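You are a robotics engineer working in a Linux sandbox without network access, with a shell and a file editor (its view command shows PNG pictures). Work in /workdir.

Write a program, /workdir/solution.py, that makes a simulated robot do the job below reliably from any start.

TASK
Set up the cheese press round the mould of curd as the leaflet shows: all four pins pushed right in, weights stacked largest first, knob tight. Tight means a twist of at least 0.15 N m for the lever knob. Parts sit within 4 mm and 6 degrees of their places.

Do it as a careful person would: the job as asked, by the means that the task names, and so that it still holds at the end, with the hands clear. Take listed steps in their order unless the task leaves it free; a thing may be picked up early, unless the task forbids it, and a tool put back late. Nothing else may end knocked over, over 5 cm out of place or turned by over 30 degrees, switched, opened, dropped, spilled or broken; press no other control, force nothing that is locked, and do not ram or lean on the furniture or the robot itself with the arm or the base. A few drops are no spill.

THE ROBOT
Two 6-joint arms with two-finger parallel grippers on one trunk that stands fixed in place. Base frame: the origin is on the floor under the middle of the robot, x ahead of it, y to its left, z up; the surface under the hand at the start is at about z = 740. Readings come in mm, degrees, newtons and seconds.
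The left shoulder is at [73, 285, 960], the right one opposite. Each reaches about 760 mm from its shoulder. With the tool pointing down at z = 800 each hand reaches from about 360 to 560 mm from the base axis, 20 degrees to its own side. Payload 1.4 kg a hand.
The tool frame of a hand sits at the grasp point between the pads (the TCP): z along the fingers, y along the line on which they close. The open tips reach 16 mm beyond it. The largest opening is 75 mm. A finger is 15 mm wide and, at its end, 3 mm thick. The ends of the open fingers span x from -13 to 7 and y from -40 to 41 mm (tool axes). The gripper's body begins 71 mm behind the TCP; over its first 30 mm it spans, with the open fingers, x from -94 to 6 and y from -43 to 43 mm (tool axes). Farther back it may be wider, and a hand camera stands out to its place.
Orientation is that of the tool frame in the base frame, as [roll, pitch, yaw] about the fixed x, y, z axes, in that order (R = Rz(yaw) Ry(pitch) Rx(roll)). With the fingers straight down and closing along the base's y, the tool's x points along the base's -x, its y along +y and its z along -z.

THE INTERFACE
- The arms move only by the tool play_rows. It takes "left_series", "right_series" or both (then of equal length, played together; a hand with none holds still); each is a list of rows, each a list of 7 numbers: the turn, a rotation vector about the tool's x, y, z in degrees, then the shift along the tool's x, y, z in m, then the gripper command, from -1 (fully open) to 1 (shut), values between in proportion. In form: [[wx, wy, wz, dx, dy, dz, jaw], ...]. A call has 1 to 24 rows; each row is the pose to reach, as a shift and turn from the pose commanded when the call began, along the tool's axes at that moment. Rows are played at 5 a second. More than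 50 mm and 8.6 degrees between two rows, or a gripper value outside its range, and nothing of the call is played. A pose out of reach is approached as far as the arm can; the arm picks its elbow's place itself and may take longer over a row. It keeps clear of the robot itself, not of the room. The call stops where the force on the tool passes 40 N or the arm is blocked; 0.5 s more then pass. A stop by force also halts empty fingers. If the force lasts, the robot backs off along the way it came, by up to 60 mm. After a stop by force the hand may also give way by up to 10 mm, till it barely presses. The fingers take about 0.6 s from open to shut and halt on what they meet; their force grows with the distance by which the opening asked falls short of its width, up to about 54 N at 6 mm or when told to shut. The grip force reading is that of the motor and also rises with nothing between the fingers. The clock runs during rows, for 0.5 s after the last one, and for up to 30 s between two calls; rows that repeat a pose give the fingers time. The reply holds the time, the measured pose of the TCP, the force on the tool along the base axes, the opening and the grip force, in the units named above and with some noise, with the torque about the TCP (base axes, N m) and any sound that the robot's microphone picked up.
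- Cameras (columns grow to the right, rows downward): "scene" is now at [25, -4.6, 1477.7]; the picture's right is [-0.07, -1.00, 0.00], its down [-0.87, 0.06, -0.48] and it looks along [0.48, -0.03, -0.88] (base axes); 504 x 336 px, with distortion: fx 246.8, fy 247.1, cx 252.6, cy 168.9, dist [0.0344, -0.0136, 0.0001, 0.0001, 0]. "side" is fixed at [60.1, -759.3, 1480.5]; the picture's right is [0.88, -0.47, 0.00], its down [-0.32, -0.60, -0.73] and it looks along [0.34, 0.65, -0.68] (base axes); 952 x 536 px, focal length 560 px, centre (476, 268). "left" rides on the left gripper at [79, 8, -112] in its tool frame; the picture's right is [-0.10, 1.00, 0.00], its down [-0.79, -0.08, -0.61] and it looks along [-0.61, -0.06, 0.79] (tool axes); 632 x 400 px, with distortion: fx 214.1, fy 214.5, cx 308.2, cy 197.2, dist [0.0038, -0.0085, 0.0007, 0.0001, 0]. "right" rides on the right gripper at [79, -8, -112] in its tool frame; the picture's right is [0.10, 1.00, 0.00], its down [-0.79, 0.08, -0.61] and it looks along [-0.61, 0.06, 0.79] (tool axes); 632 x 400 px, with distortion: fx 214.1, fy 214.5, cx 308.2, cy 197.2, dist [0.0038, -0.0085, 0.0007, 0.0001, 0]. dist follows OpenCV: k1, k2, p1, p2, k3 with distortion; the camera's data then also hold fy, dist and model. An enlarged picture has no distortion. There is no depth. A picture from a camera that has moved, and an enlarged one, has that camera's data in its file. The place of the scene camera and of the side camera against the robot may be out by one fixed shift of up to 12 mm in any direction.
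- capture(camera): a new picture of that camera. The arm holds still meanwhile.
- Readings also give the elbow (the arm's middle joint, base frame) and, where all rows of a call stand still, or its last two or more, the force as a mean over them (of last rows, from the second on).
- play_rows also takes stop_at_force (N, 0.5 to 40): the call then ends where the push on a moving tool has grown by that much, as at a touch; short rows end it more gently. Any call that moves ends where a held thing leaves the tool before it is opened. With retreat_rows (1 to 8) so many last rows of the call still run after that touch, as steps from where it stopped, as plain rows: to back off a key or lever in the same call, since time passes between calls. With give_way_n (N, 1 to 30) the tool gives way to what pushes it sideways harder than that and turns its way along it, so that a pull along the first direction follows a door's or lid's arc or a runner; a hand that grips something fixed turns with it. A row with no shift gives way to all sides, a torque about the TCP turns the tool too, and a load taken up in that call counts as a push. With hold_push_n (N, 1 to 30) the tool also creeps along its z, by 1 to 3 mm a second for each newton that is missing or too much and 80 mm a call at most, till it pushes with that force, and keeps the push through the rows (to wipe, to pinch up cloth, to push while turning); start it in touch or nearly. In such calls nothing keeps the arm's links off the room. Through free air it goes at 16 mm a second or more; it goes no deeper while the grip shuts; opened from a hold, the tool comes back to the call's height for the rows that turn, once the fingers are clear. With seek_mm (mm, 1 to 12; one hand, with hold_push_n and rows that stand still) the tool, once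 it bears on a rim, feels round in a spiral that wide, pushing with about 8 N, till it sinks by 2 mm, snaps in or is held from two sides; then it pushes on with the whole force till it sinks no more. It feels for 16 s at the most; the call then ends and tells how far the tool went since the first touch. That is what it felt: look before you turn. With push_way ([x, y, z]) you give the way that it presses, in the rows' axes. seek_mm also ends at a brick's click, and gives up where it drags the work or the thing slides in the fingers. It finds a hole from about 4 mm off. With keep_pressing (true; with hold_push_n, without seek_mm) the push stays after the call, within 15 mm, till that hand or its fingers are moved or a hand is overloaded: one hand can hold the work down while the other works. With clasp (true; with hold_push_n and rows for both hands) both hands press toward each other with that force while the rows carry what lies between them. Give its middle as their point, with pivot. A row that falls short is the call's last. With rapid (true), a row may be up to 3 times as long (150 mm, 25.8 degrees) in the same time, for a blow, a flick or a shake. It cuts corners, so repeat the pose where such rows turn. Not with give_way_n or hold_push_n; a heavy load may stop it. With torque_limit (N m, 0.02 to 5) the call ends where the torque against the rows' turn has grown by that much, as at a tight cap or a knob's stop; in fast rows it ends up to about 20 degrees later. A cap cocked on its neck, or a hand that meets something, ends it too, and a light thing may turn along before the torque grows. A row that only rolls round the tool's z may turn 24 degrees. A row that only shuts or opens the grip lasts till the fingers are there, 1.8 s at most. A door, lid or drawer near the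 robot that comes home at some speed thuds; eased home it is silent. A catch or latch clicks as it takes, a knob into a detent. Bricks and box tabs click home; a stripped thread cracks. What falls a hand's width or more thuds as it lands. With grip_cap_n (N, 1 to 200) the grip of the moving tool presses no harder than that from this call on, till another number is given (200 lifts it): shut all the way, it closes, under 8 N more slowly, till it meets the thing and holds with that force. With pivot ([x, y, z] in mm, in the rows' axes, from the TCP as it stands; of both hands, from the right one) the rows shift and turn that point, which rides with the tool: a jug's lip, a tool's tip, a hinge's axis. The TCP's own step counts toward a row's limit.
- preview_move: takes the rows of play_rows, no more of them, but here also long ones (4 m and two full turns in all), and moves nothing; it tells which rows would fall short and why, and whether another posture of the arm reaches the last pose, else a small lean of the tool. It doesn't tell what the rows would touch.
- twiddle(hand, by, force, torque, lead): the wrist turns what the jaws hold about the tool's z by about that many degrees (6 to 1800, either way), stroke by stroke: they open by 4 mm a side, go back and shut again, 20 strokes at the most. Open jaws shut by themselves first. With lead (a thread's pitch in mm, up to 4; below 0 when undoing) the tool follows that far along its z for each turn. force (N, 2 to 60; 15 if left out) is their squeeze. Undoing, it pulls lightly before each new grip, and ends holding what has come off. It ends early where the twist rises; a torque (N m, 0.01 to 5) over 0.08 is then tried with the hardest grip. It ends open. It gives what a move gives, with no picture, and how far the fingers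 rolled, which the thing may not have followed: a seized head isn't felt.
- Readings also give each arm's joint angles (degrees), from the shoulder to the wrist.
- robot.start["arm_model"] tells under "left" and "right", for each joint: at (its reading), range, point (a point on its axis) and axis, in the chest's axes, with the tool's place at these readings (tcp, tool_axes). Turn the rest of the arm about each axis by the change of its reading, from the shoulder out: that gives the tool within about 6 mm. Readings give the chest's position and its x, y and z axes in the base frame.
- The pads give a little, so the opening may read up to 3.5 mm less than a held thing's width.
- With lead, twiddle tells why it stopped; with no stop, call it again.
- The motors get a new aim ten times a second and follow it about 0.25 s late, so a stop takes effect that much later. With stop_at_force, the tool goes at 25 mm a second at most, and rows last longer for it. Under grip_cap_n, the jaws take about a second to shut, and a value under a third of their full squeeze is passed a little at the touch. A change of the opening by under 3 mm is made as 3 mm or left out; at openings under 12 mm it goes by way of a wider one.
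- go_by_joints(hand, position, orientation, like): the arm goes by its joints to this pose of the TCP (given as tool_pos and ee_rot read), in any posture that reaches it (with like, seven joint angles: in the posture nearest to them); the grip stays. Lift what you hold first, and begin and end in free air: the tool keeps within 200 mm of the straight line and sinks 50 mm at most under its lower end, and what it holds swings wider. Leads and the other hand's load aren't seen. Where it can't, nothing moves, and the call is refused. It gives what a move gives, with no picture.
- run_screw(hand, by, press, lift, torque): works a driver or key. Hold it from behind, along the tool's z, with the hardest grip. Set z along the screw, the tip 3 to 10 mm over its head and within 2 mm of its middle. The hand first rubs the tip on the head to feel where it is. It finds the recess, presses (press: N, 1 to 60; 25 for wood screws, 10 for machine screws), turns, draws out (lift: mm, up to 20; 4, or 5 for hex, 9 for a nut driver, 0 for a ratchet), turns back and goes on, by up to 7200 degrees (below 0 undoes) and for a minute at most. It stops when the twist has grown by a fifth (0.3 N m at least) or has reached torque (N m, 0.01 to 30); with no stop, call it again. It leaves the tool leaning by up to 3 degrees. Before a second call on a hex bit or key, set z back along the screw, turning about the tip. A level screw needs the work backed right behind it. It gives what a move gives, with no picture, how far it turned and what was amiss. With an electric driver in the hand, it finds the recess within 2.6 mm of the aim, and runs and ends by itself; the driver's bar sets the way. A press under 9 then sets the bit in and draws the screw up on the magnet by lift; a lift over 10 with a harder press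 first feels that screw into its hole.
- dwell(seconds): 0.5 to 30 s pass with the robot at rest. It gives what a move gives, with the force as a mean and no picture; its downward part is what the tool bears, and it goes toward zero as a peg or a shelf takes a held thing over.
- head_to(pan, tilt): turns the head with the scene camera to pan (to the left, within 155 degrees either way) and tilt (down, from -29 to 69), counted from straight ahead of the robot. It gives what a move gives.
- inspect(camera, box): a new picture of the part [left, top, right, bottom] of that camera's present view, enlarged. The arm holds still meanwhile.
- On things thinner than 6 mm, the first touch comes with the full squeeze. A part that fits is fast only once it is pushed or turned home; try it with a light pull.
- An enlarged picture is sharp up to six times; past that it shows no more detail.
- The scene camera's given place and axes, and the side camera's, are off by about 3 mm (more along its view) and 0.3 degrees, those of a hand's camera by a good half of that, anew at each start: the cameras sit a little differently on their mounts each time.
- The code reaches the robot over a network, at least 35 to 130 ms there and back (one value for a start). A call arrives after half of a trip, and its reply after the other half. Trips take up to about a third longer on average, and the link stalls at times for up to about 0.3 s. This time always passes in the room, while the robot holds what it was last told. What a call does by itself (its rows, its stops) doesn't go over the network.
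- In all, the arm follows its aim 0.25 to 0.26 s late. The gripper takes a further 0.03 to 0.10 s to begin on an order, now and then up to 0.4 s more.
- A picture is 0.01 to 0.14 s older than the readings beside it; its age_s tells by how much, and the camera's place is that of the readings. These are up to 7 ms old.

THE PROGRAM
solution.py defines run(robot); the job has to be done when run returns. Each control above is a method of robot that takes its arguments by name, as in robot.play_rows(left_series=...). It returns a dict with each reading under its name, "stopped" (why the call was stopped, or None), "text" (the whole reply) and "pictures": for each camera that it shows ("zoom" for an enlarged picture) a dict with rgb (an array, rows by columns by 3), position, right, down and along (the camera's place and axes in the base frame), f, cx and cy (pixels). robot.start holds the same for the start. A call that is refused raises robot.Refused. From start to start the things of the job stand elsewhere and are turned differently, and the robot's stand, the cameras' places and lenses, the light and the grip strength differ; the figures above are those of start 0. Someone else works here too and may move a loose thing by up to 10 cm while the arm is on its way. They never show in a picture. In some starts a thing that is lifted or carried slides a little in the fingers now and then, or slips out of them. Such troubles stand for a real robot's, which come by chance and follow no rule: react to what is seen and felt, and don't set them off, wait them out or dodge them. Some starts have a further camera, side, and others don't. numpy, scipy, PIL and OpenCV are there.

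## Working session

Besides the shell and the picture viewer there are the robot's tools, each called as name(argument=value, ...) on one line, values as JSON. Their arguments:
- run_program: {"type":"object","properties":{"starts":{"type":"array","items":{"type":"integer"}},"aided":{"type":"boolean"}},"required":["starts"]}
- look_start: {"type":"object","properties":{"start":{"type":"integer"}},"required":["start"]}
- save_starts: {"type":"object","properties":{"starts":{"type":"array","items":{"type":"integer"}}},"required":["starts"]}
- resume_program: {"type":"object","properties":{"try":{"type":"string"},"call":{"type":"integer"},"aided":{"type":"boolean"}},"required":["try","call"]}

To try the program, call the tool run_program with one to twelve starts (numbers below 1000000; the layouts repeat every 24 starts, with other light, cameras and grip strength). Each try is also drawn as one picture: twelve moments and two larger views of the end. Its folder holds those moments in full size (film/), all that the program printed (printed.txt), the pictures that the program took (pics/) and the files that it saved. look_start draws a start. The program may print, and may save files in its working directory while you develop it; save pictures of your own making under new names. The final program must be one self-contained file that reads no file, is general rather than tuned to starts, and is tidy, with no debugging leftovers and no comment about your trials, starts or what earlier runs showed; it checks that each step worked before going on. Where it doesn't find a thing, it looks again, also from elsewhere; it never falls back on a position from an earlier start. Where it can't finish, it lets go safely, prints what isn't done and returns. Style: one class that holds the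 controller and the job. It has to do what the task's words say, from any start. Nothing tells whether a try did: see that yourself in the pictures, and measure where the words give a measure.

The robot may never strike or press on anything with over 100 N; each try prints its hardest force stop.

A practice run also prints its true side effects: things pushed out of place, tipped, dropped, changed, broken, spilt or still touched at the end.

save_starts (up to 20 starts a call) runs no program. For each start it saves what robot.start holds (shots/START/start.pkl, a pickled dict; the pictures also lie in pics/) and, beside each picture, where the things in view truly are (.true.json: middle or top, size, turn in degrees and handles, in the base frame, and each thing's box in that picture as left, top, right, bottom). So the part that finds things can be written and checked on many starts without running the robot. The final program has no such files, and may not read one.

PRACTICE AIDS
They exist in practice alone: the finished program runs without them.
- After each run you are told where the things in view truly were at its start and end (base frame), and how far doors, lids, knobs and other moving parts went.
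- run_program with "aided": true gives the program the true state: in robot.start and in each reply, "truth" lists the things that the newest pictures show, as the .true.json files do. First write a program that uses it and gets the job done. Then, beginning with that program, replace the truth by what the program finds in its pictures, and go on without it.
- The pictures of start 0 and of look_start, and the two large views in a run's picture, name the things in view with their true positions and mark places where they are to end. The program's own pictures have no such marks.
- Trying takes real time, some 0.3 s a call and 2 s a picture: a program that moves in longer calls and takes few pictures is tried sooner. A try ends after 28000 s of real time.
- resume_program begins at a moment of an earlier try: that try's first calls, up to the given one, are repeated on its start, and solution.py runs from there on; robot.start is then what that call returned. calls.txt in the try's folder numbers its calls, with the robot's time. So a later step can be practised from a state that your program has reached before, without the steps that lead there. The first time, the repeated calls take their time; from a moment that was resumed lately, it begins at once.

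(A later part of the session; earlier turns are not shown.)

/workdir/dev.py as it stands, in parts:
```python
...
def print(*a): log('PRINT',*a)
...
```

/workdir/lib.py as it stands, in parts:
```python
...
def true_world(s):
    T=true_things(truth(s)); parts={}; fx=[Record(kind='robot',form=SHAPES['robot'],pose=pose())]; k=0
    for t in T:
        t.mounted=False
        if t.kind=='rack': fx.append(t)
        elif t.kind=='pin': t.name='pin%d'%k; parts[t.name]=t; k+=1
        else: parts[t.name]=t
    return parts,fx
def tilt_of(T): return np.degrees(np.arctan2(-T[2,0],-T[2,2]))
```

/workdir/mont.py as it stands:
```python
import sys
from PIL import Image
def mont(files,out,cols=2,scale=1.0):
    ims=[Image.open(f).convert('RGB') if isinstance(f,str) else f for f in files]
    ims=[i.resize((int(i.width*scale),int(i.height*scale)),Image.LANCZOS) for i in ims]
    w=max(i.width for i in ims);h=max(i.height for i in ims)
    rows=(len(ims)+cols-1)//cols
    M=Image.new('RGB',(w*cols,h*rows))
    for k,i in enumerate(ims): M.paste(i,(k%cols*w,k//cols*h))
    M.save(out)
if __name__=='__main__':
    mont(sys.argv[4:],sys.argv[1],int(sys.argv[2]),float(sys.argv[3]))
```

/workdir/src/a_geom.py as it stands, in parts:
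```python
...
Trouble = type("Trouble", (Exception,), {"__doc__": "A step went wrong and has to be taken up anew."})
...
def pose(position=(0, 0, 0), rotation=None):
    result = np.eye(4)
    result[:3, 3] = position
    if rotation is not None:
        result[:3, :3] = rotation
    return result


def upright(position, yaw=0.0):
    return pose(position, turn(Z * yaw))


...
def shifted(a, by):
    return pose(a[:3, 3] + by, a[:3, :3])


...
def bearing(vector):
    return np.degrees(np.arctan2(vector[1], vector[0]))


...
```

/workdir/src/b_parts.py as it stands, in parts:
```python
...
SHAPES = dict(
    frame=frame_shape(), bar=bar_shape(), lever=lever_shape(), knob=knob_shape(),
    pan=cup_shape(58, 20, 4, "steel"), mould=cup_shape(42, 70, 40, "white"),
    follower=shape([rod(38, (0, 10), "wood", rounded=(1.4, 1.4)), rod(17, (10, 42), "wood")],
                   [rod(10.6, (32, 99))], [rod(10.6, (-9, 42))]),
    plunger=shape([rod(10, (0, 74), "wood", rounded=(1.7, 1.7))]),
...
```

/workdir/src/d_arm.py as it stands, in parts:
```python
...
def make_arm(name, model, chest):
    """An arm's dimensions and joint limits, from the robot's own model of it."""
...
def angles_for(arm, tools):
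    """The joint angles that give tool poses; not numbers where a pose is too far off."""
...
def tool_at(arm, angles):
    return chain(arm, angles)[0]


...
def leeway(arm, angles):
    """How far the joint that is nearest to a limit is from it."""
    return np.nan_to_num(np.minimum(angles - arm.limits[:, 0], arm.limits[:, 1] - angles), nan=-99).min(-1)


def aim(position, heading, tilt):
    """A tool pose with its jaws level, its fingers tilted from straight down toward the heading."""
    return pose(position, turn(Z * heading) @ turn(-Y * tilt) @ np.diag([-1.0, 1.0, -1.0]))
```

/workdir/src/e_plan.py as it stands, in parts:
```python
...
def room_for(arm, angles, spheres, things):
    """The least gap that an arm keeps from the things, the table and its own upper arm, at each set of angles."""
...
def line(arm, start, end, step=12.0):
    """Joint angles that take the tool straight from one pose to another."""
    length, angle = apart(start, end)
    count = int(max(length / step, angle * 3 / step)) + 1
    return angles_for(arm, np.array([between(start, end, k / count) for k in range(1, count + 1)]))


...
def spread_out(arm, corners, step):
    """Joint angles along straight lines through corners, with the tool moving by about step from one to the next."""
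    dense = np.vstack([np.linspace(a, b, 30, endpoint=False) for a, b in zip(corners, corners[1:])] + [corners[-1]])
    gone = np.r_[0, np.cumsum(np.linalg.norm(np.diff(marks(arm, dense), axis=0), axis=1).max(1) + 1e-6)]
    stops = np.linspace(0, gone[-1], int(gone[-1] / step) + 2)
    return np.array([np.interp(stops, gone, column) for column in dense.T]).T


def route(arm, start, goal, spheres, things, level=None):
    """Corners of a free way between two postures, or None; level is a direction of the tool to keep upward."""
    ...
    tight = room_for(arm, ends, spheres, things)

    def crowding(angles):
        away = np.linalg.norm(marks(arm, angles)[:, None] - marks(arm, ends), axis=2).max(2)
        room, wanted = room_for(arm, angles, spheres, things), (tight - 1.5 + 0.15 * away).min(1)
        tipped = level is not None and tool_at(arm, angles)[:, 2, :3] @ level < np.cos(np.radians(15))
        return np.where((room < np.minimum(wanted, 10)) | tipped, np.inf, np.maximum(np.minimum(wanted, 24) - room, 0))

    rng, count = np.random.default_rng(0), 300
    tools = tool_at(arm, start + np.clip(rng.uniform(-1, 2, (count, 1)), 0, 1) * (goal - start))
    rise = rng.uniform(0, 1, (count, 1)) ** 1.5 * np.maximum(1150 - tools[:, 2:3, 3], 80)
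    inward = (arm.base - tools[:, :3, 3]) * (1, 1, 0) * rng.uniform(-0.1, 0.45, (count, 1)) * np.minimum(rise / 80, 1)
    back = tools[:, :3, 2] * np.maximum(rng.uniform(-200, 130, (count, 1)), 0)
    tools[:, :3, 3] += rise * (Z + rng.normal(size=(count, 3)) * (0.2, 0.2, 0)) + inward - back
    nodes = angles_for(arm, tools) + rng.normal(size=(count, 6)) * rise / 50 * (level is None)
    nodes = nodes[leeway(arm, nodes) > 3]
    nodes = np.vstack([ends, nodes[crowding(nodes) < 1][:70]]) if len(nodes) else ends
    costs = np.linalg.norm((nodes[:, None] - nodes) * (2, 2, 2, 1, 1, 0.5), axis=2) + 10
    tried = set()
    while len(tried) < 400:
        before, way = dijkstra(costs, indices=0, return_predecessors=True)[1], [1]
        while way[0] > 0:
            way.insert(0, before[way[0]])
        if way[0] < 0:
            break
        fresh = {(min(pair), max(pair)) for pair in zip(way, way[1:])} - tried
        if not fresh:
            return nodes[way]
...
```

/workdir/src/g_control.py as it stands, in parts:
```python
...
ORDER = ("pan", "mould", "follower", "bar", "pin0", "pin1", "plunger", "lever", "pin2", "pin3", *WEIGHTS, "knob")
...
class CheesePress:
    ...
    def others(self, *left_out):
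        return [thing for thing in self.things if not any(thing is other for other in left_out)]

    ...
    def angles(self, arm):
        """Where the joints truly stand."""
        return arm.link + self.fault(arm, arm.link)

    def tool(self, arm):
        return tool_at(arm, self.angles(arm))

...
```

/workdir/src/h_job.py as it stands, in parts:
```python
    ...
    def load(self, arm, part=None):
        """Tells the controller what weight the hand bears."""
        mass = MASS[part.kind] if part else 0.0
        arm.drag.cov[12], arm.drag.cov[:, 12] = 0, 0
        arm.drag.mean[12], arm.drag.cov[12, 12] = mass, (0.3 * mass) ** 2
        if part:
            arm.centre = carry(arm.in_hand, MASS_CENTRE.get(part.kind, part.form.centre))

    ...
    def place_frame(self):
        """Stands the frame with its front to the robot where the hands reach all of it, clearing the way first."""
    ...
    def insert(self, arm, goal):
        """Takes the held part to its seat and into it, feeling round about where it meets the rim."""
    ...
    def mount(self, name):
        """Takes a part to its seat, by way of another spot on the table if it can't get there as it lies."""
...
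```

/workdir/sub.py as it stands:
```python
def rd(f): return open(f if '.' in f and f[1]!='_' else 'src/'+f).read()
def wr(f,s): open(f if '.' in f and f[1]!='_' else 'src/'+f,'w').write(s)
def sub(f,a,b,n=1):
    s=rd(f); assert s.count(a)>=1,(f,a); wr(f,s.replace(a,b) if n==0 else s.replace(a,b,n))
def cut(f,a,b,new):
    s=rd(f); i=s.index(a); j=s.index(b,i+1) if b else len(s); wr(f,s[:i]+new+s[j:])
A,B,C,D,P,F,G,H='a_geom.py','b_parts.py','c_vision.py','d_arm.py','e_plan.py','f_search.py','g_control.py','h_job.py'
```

```bash
cd /workdir; for s in 1 6 10; do echo == $s; cat runs/026_start$s/log.txt | cut -c1-300; done
```

```text
== 1
[0 0] wall 20:33:59 cpus 2 /workdir/runs/026_start1
[1 7] travel left [ 60. 560. 980.] miss [ 1.6  0.3 -0.4] m 0.00
[2 12] travel right [  60. -560.  980.] miss [ 1.6 -0.2  0.1] m 0.00
[7 54] WORLD frame(495,-55,86) lever(237,44,89) bar(339,-52,92) pan(483,216,0) mould(335,168,0) follower(320,375,0) black(421,-296,0) red(695,-382,0) green(531,-311,0) yellow(461,-415,0) plunger(239,245,0) knob(542,-438,32) pin(253,-327,-27) pin(272,-290,-27) pin(291,-253,-27) pin(310,-216,-27) robo
[7 54] head [-10.1   5.2 -11.1] [array([ 3.3, -1. , -2.9]), array([-0.6,  2.3, -0.6])]
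[7 54] ==== state frame t 10.1
[9 132] travel right [339. -55. 816.] miss [2.9 1.3 2.9] m 0.00
[10 135] look r hand [ 2.3 -3.3 -3.9] [-2.3 -0.2 -1.7] focus [ 0.8 -5.7  0. ] [0. 0. 5.] fram:476/0.73 leve:300/0.78 bar:300/0.06
[10 137] PRINT the bar was not where it had been; trying again
[11 175] travel right [370.   2. 816.] miss [-0.7 -0.9 -2.5] m 0.00
[12 177] look r hand [0.1 0.7 1.8] [ 0.1 -0.2  0.1] focus [ 0.2 -0.   0. ] [0.  0.  0.1] fram:424/0.69 leve:323/0.84 bar:265/0.86 moul:143/0.58
[14 183] look r hand [-0.1 -0.7 -0.1] [-0.1  0.2 -0. ] focus [-0.3  0.   0. ] [ 0.  0. -0.] fram:291/0.64 leve:315/0.82 bar:327/0.84
[16 192] gripped bar right opening 49.5 width 50 cost 4.5 tilt 20 q [ 43.  42.  84.  39.  17. -47.]
[18 198] look r hand [1. 1. 2.] [ 0.1 -0.2 -0.1] held [0.4 1.2 0.9] [0.  0.1 0. ] fram:411/0.68 leve:336/0.82 bar:348/0.84
[18 200] Traceback (most recent call last):
  File "solution.py", line 1733, in go
    if not job.parts['frame'].mounted: job.persist(job.place_frame); world(job)
                                       ~~~~~~~~~~~^^^^^^^^^^^^^^^^^
  File "solution.py", line 1650, in persist
    return step(*arguments)
  File "solution.py", line 1542, in place_frame
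    self.lay(plan.arm, plan.goal)
    ~~~~~~~~^^^^^^^^^^^^^^^^^^^^^
  File "solution.py", line 1499, in lay
    self.travel(arm, shifted(goal, 30 * Z) @ inverse(arm.in_hand))
    ~~~~~~~~~~~^^^^^^^^^^^^^^^^^^^^^^^^^^^^^^^^^^^^^^^^^^^^^^^^^^^
  File "solution.py", line 1687, in f
    r=old(self,*a,**k)
  File "solution.py", line 1276, in travel
    raise Trouble(f"no free way for the {arm.name} arm")
<run_path>.Trouble: no free way for the right arm

== 6
[0 0] wall 20:33:58 cpus 2 /workdir/runs/026_start6
[1 8] travel left [ 60. 560. 980.] miss [ 1.1 -0.  -0.4] m 0.00
[2 13] travel right [  60. -560.  980.] miss [-1.4 -0.7 -0.3] m 0.00
[7 67] WORLD frame(528,-59,78) lever(274,-76,-90) bar(355,-139,96) pan(643,236,-0) mould(444,182,-0) follower(573,371,-0) black(434,-316,-0) red(619,-372,-0) green(546,-315,-0) yellow(503,-441,-0) plunger(345,339,-0) knob(516,-650,-11) pin(336,-433,-6) pin(340,-391,-6) pin(344,-350,-6) pin(348,-309,
[7 67] head [-8.2  0.2 -6.6] [array([ 3.2, -1.8, -2.2]), array([0.4, 0.4, 1.7])]
[7 67] ==== state frame t 10.5
[9 143] travel right [274. -78. 816.] miss [0.9 2.5 3.4] m 0.00
[10 146] look r hand [-11.   -6.   -3.9] [-0.3  1.8 -1.6] focus [-1.1 -0.8  0. ] [0. 0. 0.] fram:226/0.88 leve:216/0.91 bar:326/0.87 pan:178/0.69 moul:68/0.51
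[12 153] look r hand [-0.2 -0.6 -0.4] [-0.1 -0.   0. ] focus [-0.1  0.3  0. ] [0. 0. 0.] fram:205/0.88 leve:228/0.89 bar:336/0.83 pan:172/0.60 moul:87/0.40
[14 160] gripped lever right opening 15.6 width 16 cost 5.5 tilt 15 q [ 46.  26. 114.  29.  10. -45.]
[16 166] look r hand [1.7 1.1 2.1] [ 0.3 -0.3 -0.1] held [-0.7 -1.5 -0.5] [ 0.1 -0.7  0.3] fram:225/0.89 leve:145/0.89 bar:304/0.86 pan:181/0.68 moul:132/0.54
[16 168] Traceback (most recent call last):
  File "solution.py", line 1733, in go
    if not job.parts['frame'].mounted: job.persist(job.place_frame); world(job)
                                       ~~~~~~~~~~~^^^^^^^^^^^^^^^^^
  File "solution.py", line 1650, in persist
    return step(*arguments)
  File "solution.py", line 1542, in place_frame
    self.lay(plan.arm, plan.goal)
    ~~~~~~~~^^^^^^^^^^^^^^^^^^^^^
  File "solution.py", line 1499, in lay
    self.travel(arm, shifted(goal, 30 * Z) @ inverse(arm.in_hand))
    ~~~~~~~~~~~^^^^^^^^^^^^^^^^^^^^^^^^^^^^^^^^^^^^^^^^^^^^^^^^^^^
  File "solution.py", line 1687, in f
    r=old(self,*a,**k)
  File "solution.py", line 1276, in travel
    raise Trouble(f"no free way for the {arm.name} arm")
<run_path>.Trouble: no free way for the right arm

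== 10
[0 0] wall 20:33:53 cpus 2 /workdir/runs/026_start10
[1 6] travel left [ 60. 560. 980.] miss [1.4 1.1 0.4] m 0.00
[2 11] travel right [  60. -560.  980.] miss [-1.1  0.2  0. ] m 0.00
[7 67] WORLD frame(446,227,-90) lever(241,283,-83) bar(325,263,-90) pan(544,476,-0) mould(358,510,-0) follower(371,724,-0) black(439,-27,-0) red(593,-41,-0) green(588,55,-0) yellow(447,-130,-0) plunger(599,672,-0) knob(605,-200,22) pin(319,-80,4) pin(316,-39,4) pin(313,3,4) pin(311,44,4) robot(36,0,
[7 67] head [-6.1 -3.9 -5.4] [array([-0.6, -2.8,  2.3]), array([-0.6, -0.7, -1.2])]
[7 67] ==== state frame t 9.7
[9 124] travel left [325. 267. 820.] miss [1.7 0.5 1.6] m 0.00
[10 127] look l hand [-2.8  1.5 -1.9] [-1.4  0.7  1.9] focus [-0.1 -0.   0. ] [0.  0.  0.1] fram:383/0.79 leve:250/0.89 bar:239/0.91
[12 133] look l hand [0.  1.2 0.1] [0.1 0.1 0.1] focus [0.2 0.4 0. ] [ 0.  0. -0.] fram:328/0.76 leve:278/0.87 bar:309/0.83
[14 140] gripped bar left opening 49.1 width 50 cost 4.8 tilt 25 q [ -2.  20. 122.  38. -24.  90.]
[16 147] look l hand [2.3 0.4 1.6] [ 0.1 -0.5  0.1] held [-0.7 -1.6 -1.4] [ 0.1  0.2 -0. ] fram:431/0.72 leve:221/0.94 bar:352/0.78
[16 149] Traceback (most recent call last):
  File "solution.py", line 1733, in go
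    if not job.parts['frame'].mounted: job.persist(job.place_frame); world(job)
                                       ~~~~~~~~~~~^^^^^^^^^^^^^^^^^
  File "solution.py", line 1650, in persist
    return step(*arguments)
  File "solution.py", line 1542, in place_frame
    self.lay(plan.arm, plan.goal)
    ~~~~~~~~^^^^^^^^^^^^^^^^^^^^^
  File "solution.py", line 1499, in lay
    self.travel(arm, shifted(goal, 30 * Z) @ inverse(arm.in_hand))
    ~~~~~~~~~~~^^^^^^^^^^^^^^^^^^^^^^^^^^^^^^^^^^^^^^^^^^^^^^^^^^^
  File "solution.py", line 1687, in f
    r=old(self,*a,**k)
  File "solution.py", line 1276, in travel
    raise Trouble(f"no free way for the {arm.name} arm")
<run_path>.Trouble: no free way for the left arm
```

```bash
cd /workdir && grep -h WORLD runs/*/log.txt | sed -e 's/lever.*robot/ robot/' | sort -u | cut -c1-250; ls runs/*/S*frame.pkl; python - <<'EOF'
import pickle,numpy as np
np.set_printoptions(precision=1,suppress=True,linewidth=200)
for s in (1,6,10):
    n,d=pickle.load(open(f'/workdir/runs/026_start{s}/S0007_frame.pkl','rb'))
    print(d['table'].round(2)[:,:].tolist()); print(d['arms'][0].limits.tolist(), d['arms'][0].links, d['arms'][0].tip, d['arms'][0].base)
    for f in d['fixtures']: print(f.kind,f.pose[:3,3],f.form.low,f.form.high)
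EOF
```

```text
[7 54] WORLD frame(495,-55,86)  robot(36,0,0) leaflet(736,43,-1) rack(288,-275,-27) stranger(776,-218,0)
[7 67] WORLD frame(446,227,-90)  robot(36,0,0) leaflet(721,306,-1) rack(322,-17,4)
[7 67] WORLD frame(528,-59,78)  robot(36,0,0) leaflet(768,-88,4) rack(349,-371,-6)
[8 41] WORLD frame(463,-19,-89)  robot(36,0,0) leaflet(701,-75,-10) rack(282,-390,2)
runs/014_start0/S0008_frame.pkl
runs/026_start1/S0007_frame.pkl
runs/026_start10/S0007_frame.pkl
runs/026_start6/S0007_frame.pkl
[[-1.0, 0.0, 199.0], [0.0, 1.0, -637.0], [0.11, 0.99, -724.32], [-0.91, -0.41, -116.04], [-0.45, -0.89, -601.06], [0.04, -1.0, -817.7], [-0.0, -1.0, -788.0], [-0.02, 1.0, -630.77], [-0.71, 0.71, -305.47], [1.0, -0.0, -898.0], [1.0, 0.0, -896.62], [0.96, 0.28, -998.3], [1.0, 0.04, -909.97], [1.0, 0.07, -918.83]]
[[-120.0, 120.0], [-87.99285222643532, 118.00714777356468], [12.0, 161.24584781996455], [-74.24801161011342, 101.75198838988658], [-88.0, 88.0], [-118.0, 118.0]] [ 20.  264.  252.2  74. ] [ 44.    0.  166.3] [ 60.  299.8 959.9]
robot [0. 0. 0.] [ -95. -428.  780.] [ 168.  428. 1500.]
leaflet [666.2  44.4 740. ] [   0. -210.    0.] [140. 210. 263.]
rack [ 281.6 -271.5  740. ] [-20.  -82.5   0. ] [34.  82.5  4. ]
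stranger [0. 0. 0.] [ 658. -268.  740.] [ 895. -169. 1020.]
[[1.0, -0.0, -898.0], [-1.0, 0.0, 238.0], [-0.89, -0.45, -148.92], [-0.71, -0.71, -408.0], [-0.01, -1.0, -820.68], [-1.0, 0.02, 234.94], [0.0, 1.0, -586.0], [0.01, 1.0, -592.72], [0.45, 0.89, -917.68], [0.09, 1.0, -658.38], [0.08, -1.0, -895.73], [-0.0, -1.0, -827.0], [-0.71, 0.71, -237.59], [-1.0, 0.03, 230.25]]
[[-120.0, 120.0], [-88.00764183301249, 117.99235816698751], [12.0, 161.26479252465649], [-74.25264368426693, 101.74735631573307], [-88.0, 88.0], [-118.0, 118.0]] [ 19.9 264.  252.3  74. ] [ 44.    0.  166.3] [ 60.1 300.1 960. ]
robot [0. 0. 0.] [ -95. -428.  780.] [ 168.  428. 1500.]
leaflet [698.6 -93.  740. ] [   0. -210.    0.] [140. 210. 263.]
rack [ 341.8 -370.8  740. ] [-20.  -82.5   0. ] [34.  82.5  4. ]
[[-1.0, -0.01, 193.55], [-0.0, -1.0, -467.0], [0.71, -0.71, -958.84], [0.09, -1.0, -542.85], [0.27, 0.96, -1004.24], [0.0, 1.0, -829.0], [1.0, -0.0, -898.0], [1.0, 0.01, -894.73], [1.0, 0.06, -891.83], [-1.0, 0.0, 190.0], [0.89, 0.45, -1109.54], [1.0, 0.09, -909.88], [-0.95, 0.32, -48.7], [-0.45, 0.89, -604.19], [-0.47, 0.88, -588.06], [-0.71, 0.71, -398.81], [-0.55, 0.83, -529.46], [-0.89, 0.45, -156.52], [-0.91, 0.42, -131.93]]
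[[-120.0, 120.0], [-88.00473959032348, 117.99526040967652], [12.0, 161.25066989069407], [-74.24618145146309, 101.75381854853691], [-88.0, 88.0], [-118.0, 118.0]] [ 20.  264.  252.3  74. ] [ 44.1   0.  166.3] [ 59.9 300.  959.9]
robot [0. 0. 0.] [ -95. -428.  780.] [ 168.  428. 1500.]
leaflet [651.2 307.4 740. ] [   0. -210.    0.] [140. 210. 263.]
rack [314.8 -17.9 740. ] [-20.  -82.5   0. ] [34.  82.5  4. ]
```

```bash
cd /workdir && cat > fake.py <<'EOF'
"""offline kinematic stand-in: python fake.py layout|state.pkl ..."""
import sys,time,traceback
from lib import *
for _f in ('g_control','h_job'): pass
exec(open('src/g_control.py').read()+open('src/h_job.py').read())
st=pickle.load(open('shots/0/start.pkl','rb'))
class Fake(CheesePress):
    def __init__(s,arg):
        s.out=[]; s.rows=0
        if arg.endswith('.pkl'):
            vars(s).update(pickle.load(open(arg,'rb'))[1])
            for t in [*s.parts.values(),*s.fixtures]: t.form=SHAPES.get(t.kind,t.form)
        else:
            s.parts,s.fixtures=true_world(int(arg)); fr=s.parts['frame'].pose[:3,3]
            s.fixtures.append(Record(kind='leaflet',form=SHAPES['leaflet'],pose=upright(fr+(170,0,0))))
            x0=s.parts['lever'].pose[0,3]-40; y=fr[1]+30
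            s.table=np.array([[-1,0,x0],[1,0,-898],[0,1,-(y+620)],[0,-1,y-700]],float)
            s.arms=[make_arm(h,st['arm_model'][h],np.array(st['chest position'])) for h in('left','right')]
            for arm in s.arms:
                arm.motor=arm.link=angles_for(arm,aim((60,arm.side*560,980),arm.side*90,10))
                arm.opening,arm.jaw,arm.held,arm.centre=75.,-1.,None,np.zeros(3)
        for arm in s.arms: arm.faults.mean[:]=0
    def drive(s,arm,path,*a,**k):
        if not np.isfinite(path).all(): raise Trouble('cant reach')
        lw=leeway(arm,path).min()
        if lw<2: s.out.append('[LIMIT %.0f %s]'%(lw,sys._getframe(2).f_code.co_name))
        arm.motor=arm.link=path[-1].copy(); s.rows+=len(path)+4
        if arm.jaw<1: arm.opening=(1-arm.jaw)*37.5
        if arm.held: arm.held.pose=s.tool(arm)@arm.in_hand
    def plunge(s,arm,shift): s.drive(arm,line(arm,s.tool(arm),shifted(s.tool(arm),shift),1.6))
    def look(s,arm,*a,**k):
        for t in s.things: t.support=1; t.seen=100
        return [],None
    def grip(s,part,plan):
        s.out.append('%s:%s%d/%.1f'%(part.name[:4],plan.arm.name[0].upper(),round(tilt_of(part.pose@plan.grasp)),plan.cost)); s.w=plan.width
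        return super().grip(part,plan)
    def set_jaws(s,arm,o,*a):
        super().set_jaws(arm,o,*a)
        if o==0: arm.opening=s.w
    def lay(s,arm,goal,*a):
        s.out.append('>(%d,%d,%d)'%(*goal[:2,3],bearing(goal[:,0]))); return super().lay(arm,goal,*a)
    def haul(s,frame,plan):
        r=super().haul(frame,plan); s.out.append('>(%d,%d,%d)'%(*frame.pose[:2,3],bearing(frame.pose[:,0]))); return r
def main(arg):
    t0=time.time(); j=Fake(arg)
    try:
        if not j.parts['frame'].mounted: j.place_frame()
        for n in ORDER:
            if not j.parts[n].mounted: j.mount(n)
    except Trouble as t:
        j.out.append('FAIL %s @%s'%(t,'/'.join(f.name for f in traceback.extract_tb(t.__traceback__)[1:])))
        tb=t.__traceback__
        while tb.tb_next: tb=tb.tb_next
        j.loc=tb.tb_frame.f_locals
    print(arg.split('/')[-2] if '/' in arg else arg,' '.join(j.out),'| %.0fs cpu, %.0fs sim'%(time.time()-t0,j.rows/5),flush=True)
    return j
if __name__=='__main__':
    for a in sys.argv[1:]: main(a)
EOF
cat > t22.py <<'EOF'
from fake import *
j=main('runs/026_start10/S0007_frame.pkl'); L=j.loc; arm=L['arm']
ends=np.array([j.angles(arm),L['goal']]); print(ends, room_for(arm,ends,L['spheres'],j.others(arm.held)))
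for t in j.others(arm.held): print(t.kind,room_for(arm,ends,L['spheres'],[t]))
print(j.tool(arm),L['tool'])
EOF
export OMP_NUM_THREADS=1; python t22.py
```

```text
026_start10 bar:L25/4.8 >(510,600,0) FAIL no free way for the left arm @place_frame/lay/lay/travel | 11s cpu, 13s sim
[[ -0.56  10.09 118.23  51.35 -25.    89.23]
 [ 35.82  57.72  47.75  53.82 -14.32  33.19]] [21.46 30.  ]
frame [21.46 30.  ]
lever [30. 30.]
pan [30. 30.]
mould [30. 30.]
follower [30. 30.]
black [30. 30.]
red [30. 30.]
green [30. 30.]
yellow [30. 30.]
plunger [30. 30.]
knob [30. 30.]
pin [30. 30.]
pin [30. 30.]
pin [30. 30.]
pin [30. 30.]
robot [30. 30.]
leaflet [30. 30.]
rack [30. 30.]
[[ -0.     1.     0.   324.58]
 [  0.91   0.    -0.42 267.09]
 [ -0.42  -0.    -0.91 820.04]
 [  0.     0.     0.     1.  ]] [[ -0.91   0.     0.42 505.83]
 [  0.     1.     0.   600.  ]
 [ -0.42   0.    -0.91 795.04]
 [  0.     0.     0.     1.  ]]
```

```bash
cd /workdir && cat >> t22.py <<'EOF'
sp,th=L['spheres'],j.others(arm.held)
path=spread_out(arm,ends,22); print(room_for(arm,path,sp,th))
import fake
def tr(frame,ev,arg):
    if frame.f_code.co_name=='route':
        def loc(fr,ev,arg):
            if ev=='return': l=fr.f_locals; print(len(l['nodes']),len(l['tried']),np.isinf(l['costs']).sum(1)[:10],l['way']); print(tool_at(arm,l['nodes'])[:12,:3,3])
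            return loc
        return loc
sys.settrace(tr); route(arm,*ends,sp,th); sys.settrace(None)
EOF
OMP_NUM_THREADS=1 python t22.py | tail -18
```

```text
 [  0.     0.     0.     1.  ]] [[ -0.91   0.     0.42 505.83]
 [  0.     1.     0.   600.  ]
 [ -0.42   0.    -0.91 795.04]
 [  0.     0.     0.     1.  ]]
[ 21.46   6.47  -4.61  -8.23 -14.76 -21.87 -26.41 -23.22 -21.18 -19.51  -2.65  -0.14  -0.34   0.66   2.55  -1.02   4.76  14.34  21.74  30.  ]
72 400 [35 33  0 12  0  1  0  2 13 15] [np.int32(0), np.int32(32), 1]
[[ 324.58  267.09  820.04]
 [ 505.83  600.    795.04]
 [ 193.85  273.22  952.22]
 [ 322.91  311.47  917.36]
 [ 299.23  301.27 1017.45]
 [ 323.7   555.25 1021.34]
 [ 368.68  471.91 1133.79]
 [ 406.87  412.84 1017.76]
 [ 493.9   568.83  869.91]
 [ 445.68  588.04  919.9 ]
 [ 272.17  265.88  907.12]
 [ 284.91  293.7   921.45]]
```

```bash
cd /workdir && cat > e.py <<'EOF'
from sub import *
cut(P,"    tried = set()\n",None,'''    tried, best, least = set(), None, np.inf
    while len(tried) < 500:
        (_, bound, *_), before = dijkstra(costs, indices=0, return_predecessors=True)
        if bound * (1.1 + len(tried) / 100) >= least:
            break
        way = [1]
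        while way[0] > 0:
            way.insert(0, before[way[0]])
        for i, j in {(min(pair), max(pair)) for pair in zip(way, way[1:])} - tried:
            costs[i, j] = costs[j, i] = costs[i, j] + 6 * crowding(spread_out(arm, nodes[[i, j]], 22)).max()
            tried.add((i, j))
        if costs[way[:-1], way[1:]].sum() < least:
            best, least = nodes[way], costs[way[:-1], way[1:]].sum()
    return best
''')
sub(P,'''    nodes = nodes[leeway(arm, nodes) > 3]
''','''    above = [shifted(end, height * Z) for end in tool_at(arm, ends) for height in (50, 110, 180)]
    nodes = np.vstack([angles_for(arm, above), nodes])
    nodes = nodes[leeway(arm, nodes) > 3]
''')
EOF
python e.py; export OMP_NUM_THREADS=1; (python fake.py runs/026_start10/S0007_frame.pkl runs/026_start6/S0007_frame.pkl 2 3 4 5 &  python fake.py runs/026_start1/S0007_frame.pkl runs/014_start0/S0008_frame.pkl 7 8 9; wait)
```

```text
026_start10 bar:L25/4.8 >(510,600,0) FAIL no free way for the left arm @place_frame/lay/lay/travel | 14s cpu, 13s sim
026_start1 bar:R20/4.1 >(420,-480,-29) fram:R50/9.5 >(459,-45,-164) fram:L50/1.0 >(459,-44,-110) pan:L25/1.2 moul:R30/1.0 foll:L30/1.2 bar:R35/2.5 pin0:R-5/4.4 >(330,30,-29) pin0:L20/1.7 pin1:R0/3.7 >(330,-480,29) pin1:R25/1.4 plun:R35/1.2 leve:L15/5.7 >(390,150,-149) leve:R30/3.9 pin2:R-15/5.0 >(240,-180,-90) pin2:L30/1.6 pin3:R5/3.7 >(390,-360,-29) pin3:R25/1.8 blac:R30/1.4 red:R50/2.2 gree:R30/1.5 yell:R30/1.6 knob:R30/1.1 | 52s cpu, 777s sim
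026_start6 leve:R15/5.5 >(360,-630,119) bar:R20/4.0 >(480,-540,0) fram:R50/9.1 >(475,-60,-166) fram:L50/1.1 >(475,-59,-119) pan:L35/1.4 moul:L30/1.2 foll:L35/1.1 bar:R35/2.3 pin0:R10/3.0 >(300,-210,-59) pin0:L30/1.2 pin1:R10/3.1 >(450,-390,29) pin1:R25/1.4 plun:L40/1.6 leve:R30/3.8 pin2:R15/3.4 >(300,-210,-59) pin2:L30/1.6 pin3:R15/3.5 >(450,-390,29) pin3:R25/1.9 blac:R30/1.3 red:R35/1.6 gree:R30/1.5 yell:R30/1.6 knob:R35/1.3 | 52s cpu, 772s sim
014_start0 pan:L30/1.1 moul:R30/1.0 foll:L25/1.2 bar:L40/3.8 pin0:R35/2.5 pin1:R0/3.5 >(270,-600,0) pin1:R25/1.3 plun:L30/1.3 leve:L40/3.9 pin2:R0/3.9 >(360,-210,-59) pin2:L30/1.7 pin3:R0/3.9 >(450,-420,29) pin3:R25/1.6 blac:R30/1.5 red:R30/1.6 gree:R35/1.6 yell:R30/1.7 knob:R30/1.3 | 16s cpu, 625s sim
2 bar:R20/4.8 >(390,-570,-150) fram:L60/0.8 >(475,-44,-109) pan:L25/1.3 moul:R30/1.1 foll:L30/1.1 bar:R35/3.1 pin0:R5/3.2 >(360,60,-29) pin0:L25/1.3 pin1:R5/3.3 >(390,-450,-90) pin1:R25/1.4 plun:L40/1.4 leve:R30/4.4 pin2:R5/4.2 >(390,-240,-29) pin2:L45/2.1 pin3:R0/3.9 >(330,-570,0) pin3:R25/1.7 blac:R30/1.3 red:R30/1.5 gree:R30/1.6 yell:R30/1.6 knob:R40/1.3 | 23s cpu, 722s sim
7 bar:L20/3.9 >(300,630,59) fram:L50/1.1 >(459,270,-119) pan:L35/1.3 moul:L25/1.0 foll:L25/1.0 bar:L30/2.2 pin0:R0/3.5 >(420,-60,-29) pin0:L30/1.3 pin1:R0/3.5 >(420,-60,-29) pin1:L25/1.3 plun:L25/1.0 leve:L25/4.0 pin2:R5/3.4 >(420,-60,-29) pin2:L30/1.6 pin3:R5/3.4 >(420,-60,-29) pin3:L25/1.5 blac:L30/1.4 red:R50/2.4 gree:L30/1.6 yell:L40/1.8 knob:R50/2.2 | 31s cpu, 733s sim
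3 bar:R20/4.4 >(420,-600,-150) fram:R50/1.5 >(475,-45,-119) pan:L30/1.3 moul:R35/1.1 foll:L30/1.2 bar:R35/2.7 pin0:R5/3.3 >(360,-240,-59) pin0:L35/1.4 pin1:R5/3.2 >(360,-240,-59) pin1:L35/1.4 plun:L40/1.2 leve:R30/4.1 pin2:R10/3.4 >(330,-240,-59) pin2:L35/1.7 pin3:R30/2.1 blac:R30/1.3 red:R30/1.6 gree:R30/1.6 yell:R30/1.6 knob:R30/1.1 | 23s cpu, 707s sim
8 bar:L35/5.2 >(510,690,29) fram:L50/1.2 >(429,165,-80) pan:L40/1.6 moul:L25/1.0 FAIL no free way for the left arm @mount/insert/travel | 20s cpu, 96s sim
4 bar:R20/4.4 >(390,-600,59) fram:R50/1.2 >(475,-105,-110) pan:L30/1.2 moul:L35/1.3 foll:L40/1.3 bar:R35/2.6 pin0:R30/3.4 pin1:R25/1.7 plun:L45/1.7 leve:R30/4.0 pin2:R35/6.5 pin3:R30/2.0 blac:R30/1.3 red:R45/1.9 gree:R30/1.6 yell:R30/1.6 knob:R50/1.6 | 20s cpu, 587s sim
9 bar:R20/4.9 >(420,-570,59) fram:L50/1.2 >(475,-30,-119) pan:L30/1.2 moul:R30/1.1 foll:L30/1.0 bar:R35/3.1 pin0:R-10/3.9 >(330,-210,-59) pin0:L30/1.3 pin1:R0/3.6 >(330,-210,-59) pin1:L30/1.3 plun:R50/2.2 leve:R30/4.2 pin2:R0/3.9 >(300,-240,-59) pin2:L30/1.6 pin3:R25/3.1 blac:R30/1.3 red:R30/1.5 gree:R30/1.5 yell:R30/1.7 knob:R35/1.2 | 24s cpu, 708s sim
5 bar:R20/4.8 >(360,-540,59) fram:L50/1.3 >(444,0,-110) pan:L25/1.3 moul:L25/1.1 foll:L25/1.0 bar:R35/3.0 pin0:R25/3.3 >(300,210,59) pin0:L25/1.5 pin1:R25/1.9 plun:L30/1.0 leve:R30/4.2 pin2:R20/3.4 >(300,-180,-59) pin2:L30/1.5 pin3:R25/2.8 blac:R30/1.3 FAIL no hand can take the red to its place @mount | 21s cpu, 528s sim
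```

```bash
cd /workdir && export OMP_NUM_THREADS=1; cat > t22.py <<'EOF'
from fake import *
j=main(sys.argv[1]); L=j.loc; arm=L['arm']
ends=np.array([j.angles(arm),L['goal']]); print(ends, room_for(arm,ends,L['spheres'],j.others(arm.held)))
sp,th=L['spheres'],j.others(arm.held)
def tr(frame,ev,arg):
    if frame.f_code.co_name=='route':
        def loc(fr,ev,arg):
            if ev=='return':
                l=fr.f_locals; print(len(l['nodes']),len(l['tried']),np.isinf(l['costs']).sum(1)[:10],l['way']); print(tool_at(arm,l['nodes'])[:8,:3,3])
                for k in range(2,6):
                  for e in (0,1):
                    p=spread_out(arm,l['nodes'][[e,k]],22); print(e,k,room_for(arm,p,sp,th).round(),l['crowding'](p).round())
            return loc
        return loc
sys.settrace(tr); route(arm,*ends,sp,th,L['level']); sys.settrace(None)
EOF
python t22.py runs/026_start10/S0007_frame.pkl; python t22.py 8; grep -A0 '^5 ' truths.txt | cut -c1-900
```

```text
026_start10 bar:L25/4.8 >(510,600,0) FAIL no free way for the left arm @place_frame/lay/lay/travel | 17s cpu, 13s sim
[[ -0.56  10.09 118.23  51.35 -25.    89.23]
 [ 35.82  57.72  47.75  53.82 -14.32  33.19]] [21.46 30.  ]
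72 500 [36 36 20 14  4 15  0  0 18  0] [np.int32(0), np.int32(29), np.int32(33), np.int32(52), 1]
[[ 324.58  267.09  820.04]
 [ 505.83  600.    795.04]
 [ 324.58  267.09  870.04]
 [ 324.58  267.09  930.04]
 [ 324.58  267.09 1000.04]
 [ 505.83  600.    845.04]
 [ 505.83  600.    905.04]
 [ 193.85  273.22  952.22]]
0 2 [21. 29. 30. 30.] [0. 0. 0. 0.]
1 2 [ 30.  25.  15.   5.  -1.   3.   5.  11.  16.   0. -18. -20. -15. -16. -22. -16.   4.  20.  30.  30.] [ 0.  0.  9. inf inf inf inf 13.  8. inf inf inf inf inf inf inf inf  4.  0.  0.]
0 3 [21. 29. 30. 30. 30. 30. 30.] [0. 0. 0. 0. 0. 0. 0.]
1 3 [ 30.  26.  17.   8.   4.  13.  23.  30.  30.  15.  -2.  -6. -10.  -3. -11. -11.  -6.  11.  27.  30.  30.] [ 0.  0.  7. inf inf 11.  1.  0.  0.  9. inf inf inf inf inf inf inf 13.  0.  0.  0.]
0 4 [21. 28. 30. 30. 30. 30. 30. 30. 30. 30.] [0. 0. 0. 0. 0. 0. 0. 0. 0. 0.]
1 4 [30. 27. 19. 11. 15. 27. 30. 30. 30. 30. 20. 13.  1. -1. -2. -2. -4. 13. 15. 28. 30. 30.] [ 0.  0.  5. 13.  9.  0.  0.  0.  0.  0.  4. 11. inf inf inf inf inf 11.  9.  0.  0.  0.]
0 5 [ 21.   8.  -1.  -3. -13. -20. -24. -23. -21. -18.  -3.  14.  15.  15.  15.  15.  16.  20.  28.  30.] [ 0. inf inf inf inf inf inf inf inf inf inf 10.  9.  9.  9.  9.  8.  4.  0.  0.]
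1 5 [30. 30. 30. 30.] [0. 0. 0. 0.]
8 bar:L35/5.2 >(510,690,29) fram:L50/1.2 >(429,165,-80) pan:L40/1.6 moul:L25/1.0 FAIL no free way for the left arm @mount/insert/travel | 14s cpu, 96s sim
[[ 23.47  31.67  78.3   45.4   -4.4    9.51]
 [-16.22  12.27 102.82  47.83 -18.54  45.97]] [30. 14.]
72 500 [23 46 12 11  0 35 28  9 10 11] [np.int32(0), np.int32(60), np.int32(36), 1]
[[ 481.05  476.6   862.04]
 [ 386.32  181.2   871.04]
 [ 481.05  476.6   912.04]
 [ 481.05  476.6   972.04]
 [ 481.05  476.6  1042.04]
 [ 386.32  181.2   921.04]
 [ 386.32  181.2   981.04]
 [ 386.32  181.2  1051.04]]
0 2 [30. 30. 30. 30.] [0. 0. 0. 0.]
1 2 [ 14.  11.  -4. -18. -15. -17. -10.  -6.   8.  18.  24.  22.  24.  30.  30.  30.] [ 0.  5. inf inf inf inf inf inf inf  6.  0.  2.  0.  0.  0.  0.]
0 3 [30. 30. 30. 30. 30. 30. 30.] [0. 0. 0. 0. 0. 0. 0.]
1 3 [14. 12.  0. -7. -9. -9. -5.  7. 21. 30. 30. 30. 30. 30. 30. 30. 30.] [ 0.  3. inf inf inf inf inf inf  3.  0.  0.  0.  0.  0.  0.  0.  0.]
0 4 [30. 30. 30. 30. 30. 30. 30. 30. 30. 30.] [0. 0. 0. 0. 0. 0. 0. 0. 0. 0.]
1 4 [14. 15.  7. -1.  0.  7. 10. 24. 30. 30. 30. 30. 30. 30. 30. 30. 30. 30.] [ 0.  0. inf inf inf inf inf  0.  0.  0.  0.  0.  0.  0.  0.  0.  0.  0.]
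0 5 [ 30.  30.  18.  -1.   1.  14.  11.   7.  -2. -10. -14.  -8. -11.  -3.  13.  30.] [ 0.  0.  6. inf inf 10. 13. inf inf inf inf inf inf inf  7.  0.]
1 5 [14. 20. 29. 30.] [0. 0. 0. 0.]
```

```bash
cd /workdir && cat > e.py <<'EOF'
from sub import *
cut(P,"    rng, count = np.random.default_rng(0), 300",None,'''    def crowding_along(a, b):
        return crowding(spread_out(arm, [a, b], 22)).max()

    if crowding_along(start, goal) < 2:
        return ends
    rng, count = np.random.default_rng(0), 400
    tools = tool_at(arm, start + np.clip(rng.uniform(-0.4, 1.4, (count, 1)), 0, 1) * (goal - start))
    rise = rng.uniform(0, 1, (count, 1)) ** 1.5 * np.maximum(1150 - tools[:, 2:3, 3], 80)
    inward = (arm.base - tools[:, :3, 3]) * (1, 1, 0) * rng.uniform(-0.1, 0.45, (count, 1)) * np.minimum(rise / 80, 1)
    back = tools[:, :3, 2] * np.maximum(rng.uniform(-200, 130, (count, 1)), 0)
    tools[:, :3, 3] += rise * (Z + rng.normal(size=(count, 3)) * (0.2, 0.2, 0)) + inward - back
    nodes = angles_for(arm, tools) + rng.normal(size=(count, 6)) * rise / 50 * (level is None)
    above = [shifted(end, height * Z) for end in tool_at(arm, ends) for height in (50, 110, 180)]
    nodes = np.vstack([angles_for(arm, above), nodes])
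    nodes = nodes[leeway(arm, nodes) > 3]
    nodes = np.vstack([ends, nodes[crowding(nodes) < 1][:90]]) if len(nodes) else ends
    lengths = np.linalg.norm((nodes[:, None] - nodes) * (2, 2, 2, 1, 1, 0.5), axis=2)
    costs, tried, best, least = 5 + lengths + lengths ** 2 / 30, set(), None, np.inf
    while len(tried) < 500:
        (_, bound, *_), before = dijkstra(costs, indices=0, return_predecessors=True)
        if bound * (1.1 + len(tried) / 100) >= least:
            break
        way = [1]
        while way[0] > 0:
            way.insert(0, before[way[0]])
        for i, j in {(min(pair), max(pair)) for pair in zip(way, way[1:])} - tried:
            costs[i, j] = costs[j, i] = costs[i, j] + 15 * crowding_along(nodes[i], nodes[j])
            tried.add((i, j))
        if costs[way[:-1], way[1:]].sum() < least:
            best, least = way, costs[way[:-1], way[1:]].sum()
    if best is None:
        return None
    for corner in best[1:-1]:
        k = best.index(corner)
        if crowding_along(nodes[best[k - 1]], nodes[best[k + 1]]) < 2:
            best.remove(corner)
    return nodes[best]
''')
EOF
python e.py; export OMP_NUM_THREADS=1; (python fake.py runs/026_start10/S0007_frame.pkl 8 11 12 13 14 15 16 &  python fake.py 17 18 19 20 21 22 23; wait); python - <<'EOF'
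from lib import *
for s in range(24):
    p,_=true_world(s); print(s,' '.join('%s(%d,%d)'%(n[:3],*t.pose[:2,3]) for n,t in p.items() if np.hypot(t.pose[0,3]-60,abs(t.pose[1,3])-300)>560 or n=='frame'),end=' | ')
EOF
```

```text
17 FAIL the bar can't be moved out of the way @place_frame | 16s cpu, 0s sim
026_start10 bar:L25/4.8 >(510,600,0) fram:L50/1.5 >(430,210,-59) pan:L25/1.1 moul:L25/1.0 foll:L25/1.0 bar:L30/1.9 pin0:L5/3.3 >(240,-60,-90) pin0:L25/1.4 pin1:L5/3.2 >(240,-60,-90) pin1:L25/1.4 plun:L50/2.1 leve:L30/2.4 pin2:L5/3.5 >(240,-30,-90) pin2:L30/1.7 pin3:L5/3.6 >(240,0,-90) pin3:L25/1.8 blac:L35/1.3 red:L45/2.2 gree:L50/2.8 yell:L35/1.7 knob:R50/3.0 | 23s cpu, 659s sim
18 bar:R20/4.9 >(420,-600,59) blac:R45/3.6 >(480,150,-45) fram:R50/1.1 >(474,-120,-100) pan:L45/1.8 moul:L35/1.2 foll:L40/1.4 bar:R35/3.0 pin0:R30/2.0 pin1:R25/1.9 plun:L45/1.7 leve:R30/4.6 pin2:R15/3.3 >(450,-480,0) pin2:R30/1.8 pin3:R15/3.1 >(390,-540,0) pin3:R25/1.6 blac:R45/1.7 red:R30/1.6 gree:R35/1.6 yell:R30/1.6 knob:R40/1.4 | 16s cpu, 659s sim
19 bar:R20/4.0 >(420,-600,0) fram:R50/1.5 >(474,-75,-119) pan:L30/1.3 moul:L35/1.3 foll:L35/1.2 bar:R35/2.3 pin0:R15/2.9 >(390,60,0) pin0:L30/1.3 pin1:R10/3.1 >(450,-420,0) pin1:R25/1.4 plun:R35/1.1 leve:R30/3.9 pin2:R10/3.4 >(300,-240,-59) pin2:L30/1.6 pin3:R30/2.0 blac:R30/1.3 red:R40/1.8 gree:R30/1.6 yell:R30/1.6 knob:R30/1.1 | 13s cpu, 671s sim
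8 bar:L35/5.2 >(510,690,29) fram:L50/1.2 >(429,165,-80) pan:L40/1.6 moul:L25/1.0 foll:L25/0.9 bar:L35/2.9 pin0:R0/3.6 >(390,-120,-59) pin0:L25/1.3 pin1:R0/3.5 >(390,-120,-59) pin1:L30/1.3 plun:L25/1.0 leve:L30/2.6 pin2:R0/3.8 >(390,-120,-59) pin2:L30/1.6 pin3:R0/3.8 >(390,-150,-59) pin3:L25/1.6 blac:L35/1.3 red:R45/1.9 gree:R45/1.9 yell:R45/1.9 knob:R45/1.4 | 23s cpu, 719s sim
20 bar:L20/3.9 >(390,630,29) fram:L50/1.2 >(460,225,-69) pan:L50/2.5 moul:L25/1.0 foll:L40/1.4 bar:L30/2.2 pin0:L20/2.8 >(390,30,-29) pin0:L25/1.3 pin1:L20/2.8 >(390,30,-29) pin1:L25/1.3 plun:L40/1.3 leve:L20/3.2 pin2:L20/3.2 >(390,30,-29) pin2:L30/1.6 pin3:L25/2.9 blac:L35/1.4 red:L50/2.8 gree:L40/1.7 yell:L40/1.7 knob:L45/1.5 | 22s cpu, 621s sim
11 blac:R20/2.8 >(480,-390,0) fram:L50/1.0 >(460,0,-110) pan:L30/1.2 moul:L25/1.1 foll:L25/1.0 bar:R40/3.0 pin0:R0/3.5 >(390,-210,-59) pin0:L35/1.4 pin1:R0/3.5 >(390,-210,-59) pin1:L35/1.4 plun:L30/1.1 leve:R30/4.9 pin2:R0/3.9 >(390,-210,-59) pin2:L35/1.8 pin3:R0/4.0 >(390,-210,-59) pin3:L35/1.8 blac:R30/1.3 red:R45/1.9 gree:R35/1.6 yell:R30/1.6 knob:R35/1.1 | 23s cpu, 733s sim
21 bar:L25/5.7 >(300,390,-90) fram:R60/0.9 >(459,-59,-70) pan:L30/1.1 moul:L25/1.1 FAIL no free way for the left arm @mount/insert/travel | 10s cpu, 109s sim
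12 fram:R60/0.9 >(474,-45,-70) pan:L30/1.1 moul:L25/1.1 foll:L25/1.2 bar:L35/2.7 pin0:R-10/4.0 >(360,-270,-59) pin0:R25/1.4 pin1:R0/3.6 >(360,-540,-90) pin1:R25/1.3 plun:L35/1.2 leve:L35/2.9 pin2:R5/3.9 >(360,-540,-90) pin2:R30/1.6 pin3:R25/2.5 blac:R35/1.9 red:R35/1.6 gree:R35/1.7 yell:R35/1.7 knob:R40/1.3 | 9s cpu, 623s sim
22 bar:L40/6.0 >(570,630,29) fram:L50/1.0 >(459,240,-119) pan:L45/1.9 moul:L25/1.0 foll:L25/1.0 bar:L35/3.4 pin0:R10/3.2 >(450,-180,-59) pin0:L35/1.5 pin1:R10/3.1 >(450,0,0) pin1:L25/1.3 plun:L30/1.0 leve:L25/4.3 pin2:R10/3.6 >(450,-180,-59) pin2:L35/1.9 pin3:R10/3.6 >(450,-180,-59) pin3:L35/1.8 blac:L30/1.4 red:R50/2.1 gree:L35/1.7 yell:L35/1.6 knob:R50/1.9 | 19s cpu, 741s sim
13 bar:R25/4.4 >(420,-570,-29) fram:L50/1.3 >(475,-30,-119) pan:L30/1.2 moul:L30/1.2 foll:L30/1.1 bar:R35/2.7 pin0:R5/3.7 >(360,-240,-29) pin0:L40/1.8 pin1:R0/3.7 >(420,-330,-59) pin1:R25/1.5 plun:L40/1.2 leve:L15/6.0 >(330,120,-90) leve:R30/4.0 pin2:R0/4.2 >(360,-240,-29) pin2:L40/2.1 pin3:R0/4.2 >(420,-330,-59) pin3:R25/2.0 blac:R30/1.3 red:R35/1.6 gree:R30/1.5 yell:R30/1.6 knob:R30/1.1 | 20s cpu, 736s sim
14 bar:R20/5.1 >(420,-450,-120) blac:R25/2.8 >(570,-330,-120) fram:L50/1.4 >(460,-14,-110) pan:R30/1.1 moul:L25/1.1 foll:L30/1.0 bar:R35/3.2 pin0:L35/3.1 pin1:R25/2.0 plun:L35/1.1 leve:R30/4.4 pin2:R15/3.4 >(300,-150,-59) pin2:L30/1.5 pin3:R15/3.4 >(420,-390,29) pin3:R25/1.8 blac:R30/1.3 red:R40/1.7 gree:R30/1.6 yell:R30/1.6 knob:R35/1.1 | 21s cpu, 701s sim
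23 bar:R40/9.9 >(450,-210,150) fram:L50/10.4 >(444,239,11) fram:L30/2.5 >(445,240,-59) pan:L30/1.3 FAIL no free way for the left arm @mount/insert/travel | 40s cpu, 99s sim
15 moul:L25/1.6 >(450,210,-149) bar:R45/8.8 >(510,-630,-150) FAIL the lever can't be moved out of the way @place_frame | 48s cpu, 61s sim
16 bar:R20/4.2 >(420,-600,150) fram:R50/1.1 >(460,-105,-100) pan:L30/1.2 moul:L30/1.1 foll:L35/1.3 bar:R35/2.4 pin0:R30/1.6 pin1:R30/1.4 plun:R40/1.3 leve:R30/4.2 pin2:R35/2.0 pin3:R30/1.7 blac:R30/1.3 red:R35/1.6 gree:R50/3.1 yell:R30/1.6 knob:R35/1.2 | 9s cpu, 575s sim
0 fra(471,-17) | 1 fra(493,-56) red(694,-384) | 2 fra(556,-8) kno(588,-592) | 3 fra(547,-60) | 4 fra(540,-98) red(673,-430) kno(663,-503) | 5 fra(510,-20) red(732,-263) gre(707,-178) | 6 fra(533,-59) pan(648,238) red(627,-372) kno(526,-652) | 7 fra(484,235) pan(618,490) | 8 fra(510,180) pan(656,453) red(652,-201) gre(584,-37) | 9 fra(492,-40) kno(594,-510) | 10 fra(446,223) plu(601,669) red(593,-44) gre(588,52) | 11 fra(474,136) red(667,-179) | 12 fra(505,-86) | 13 fra(510,-20) plu(635,215) red(627,-352) | 14 fra(547,76) red(657,-267) | 15 fra(602,-77) red(667,-469) gre(632,-331) | 16 fra(560,-120) red(598,-464) gre(726,-362) kno(555,-587) | 17 fra(536,222) red(550,-16) gre(633,1) | 18 fra(604,-77) pan(703,260) kno(634,-485) | 19 fra(534,-89) red(662,-400) | 20 fra(510,180) pan(707,479) fol(568,623) plu(646,346) red(623,-56) | 21 fra(518,-72) kno(626,-472) | 22 fra(557,171) pan(675,496) red(674,-154) | 23 fra(472,255) pan(563,593) red(643,-30) gre(560,-27) | 
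```

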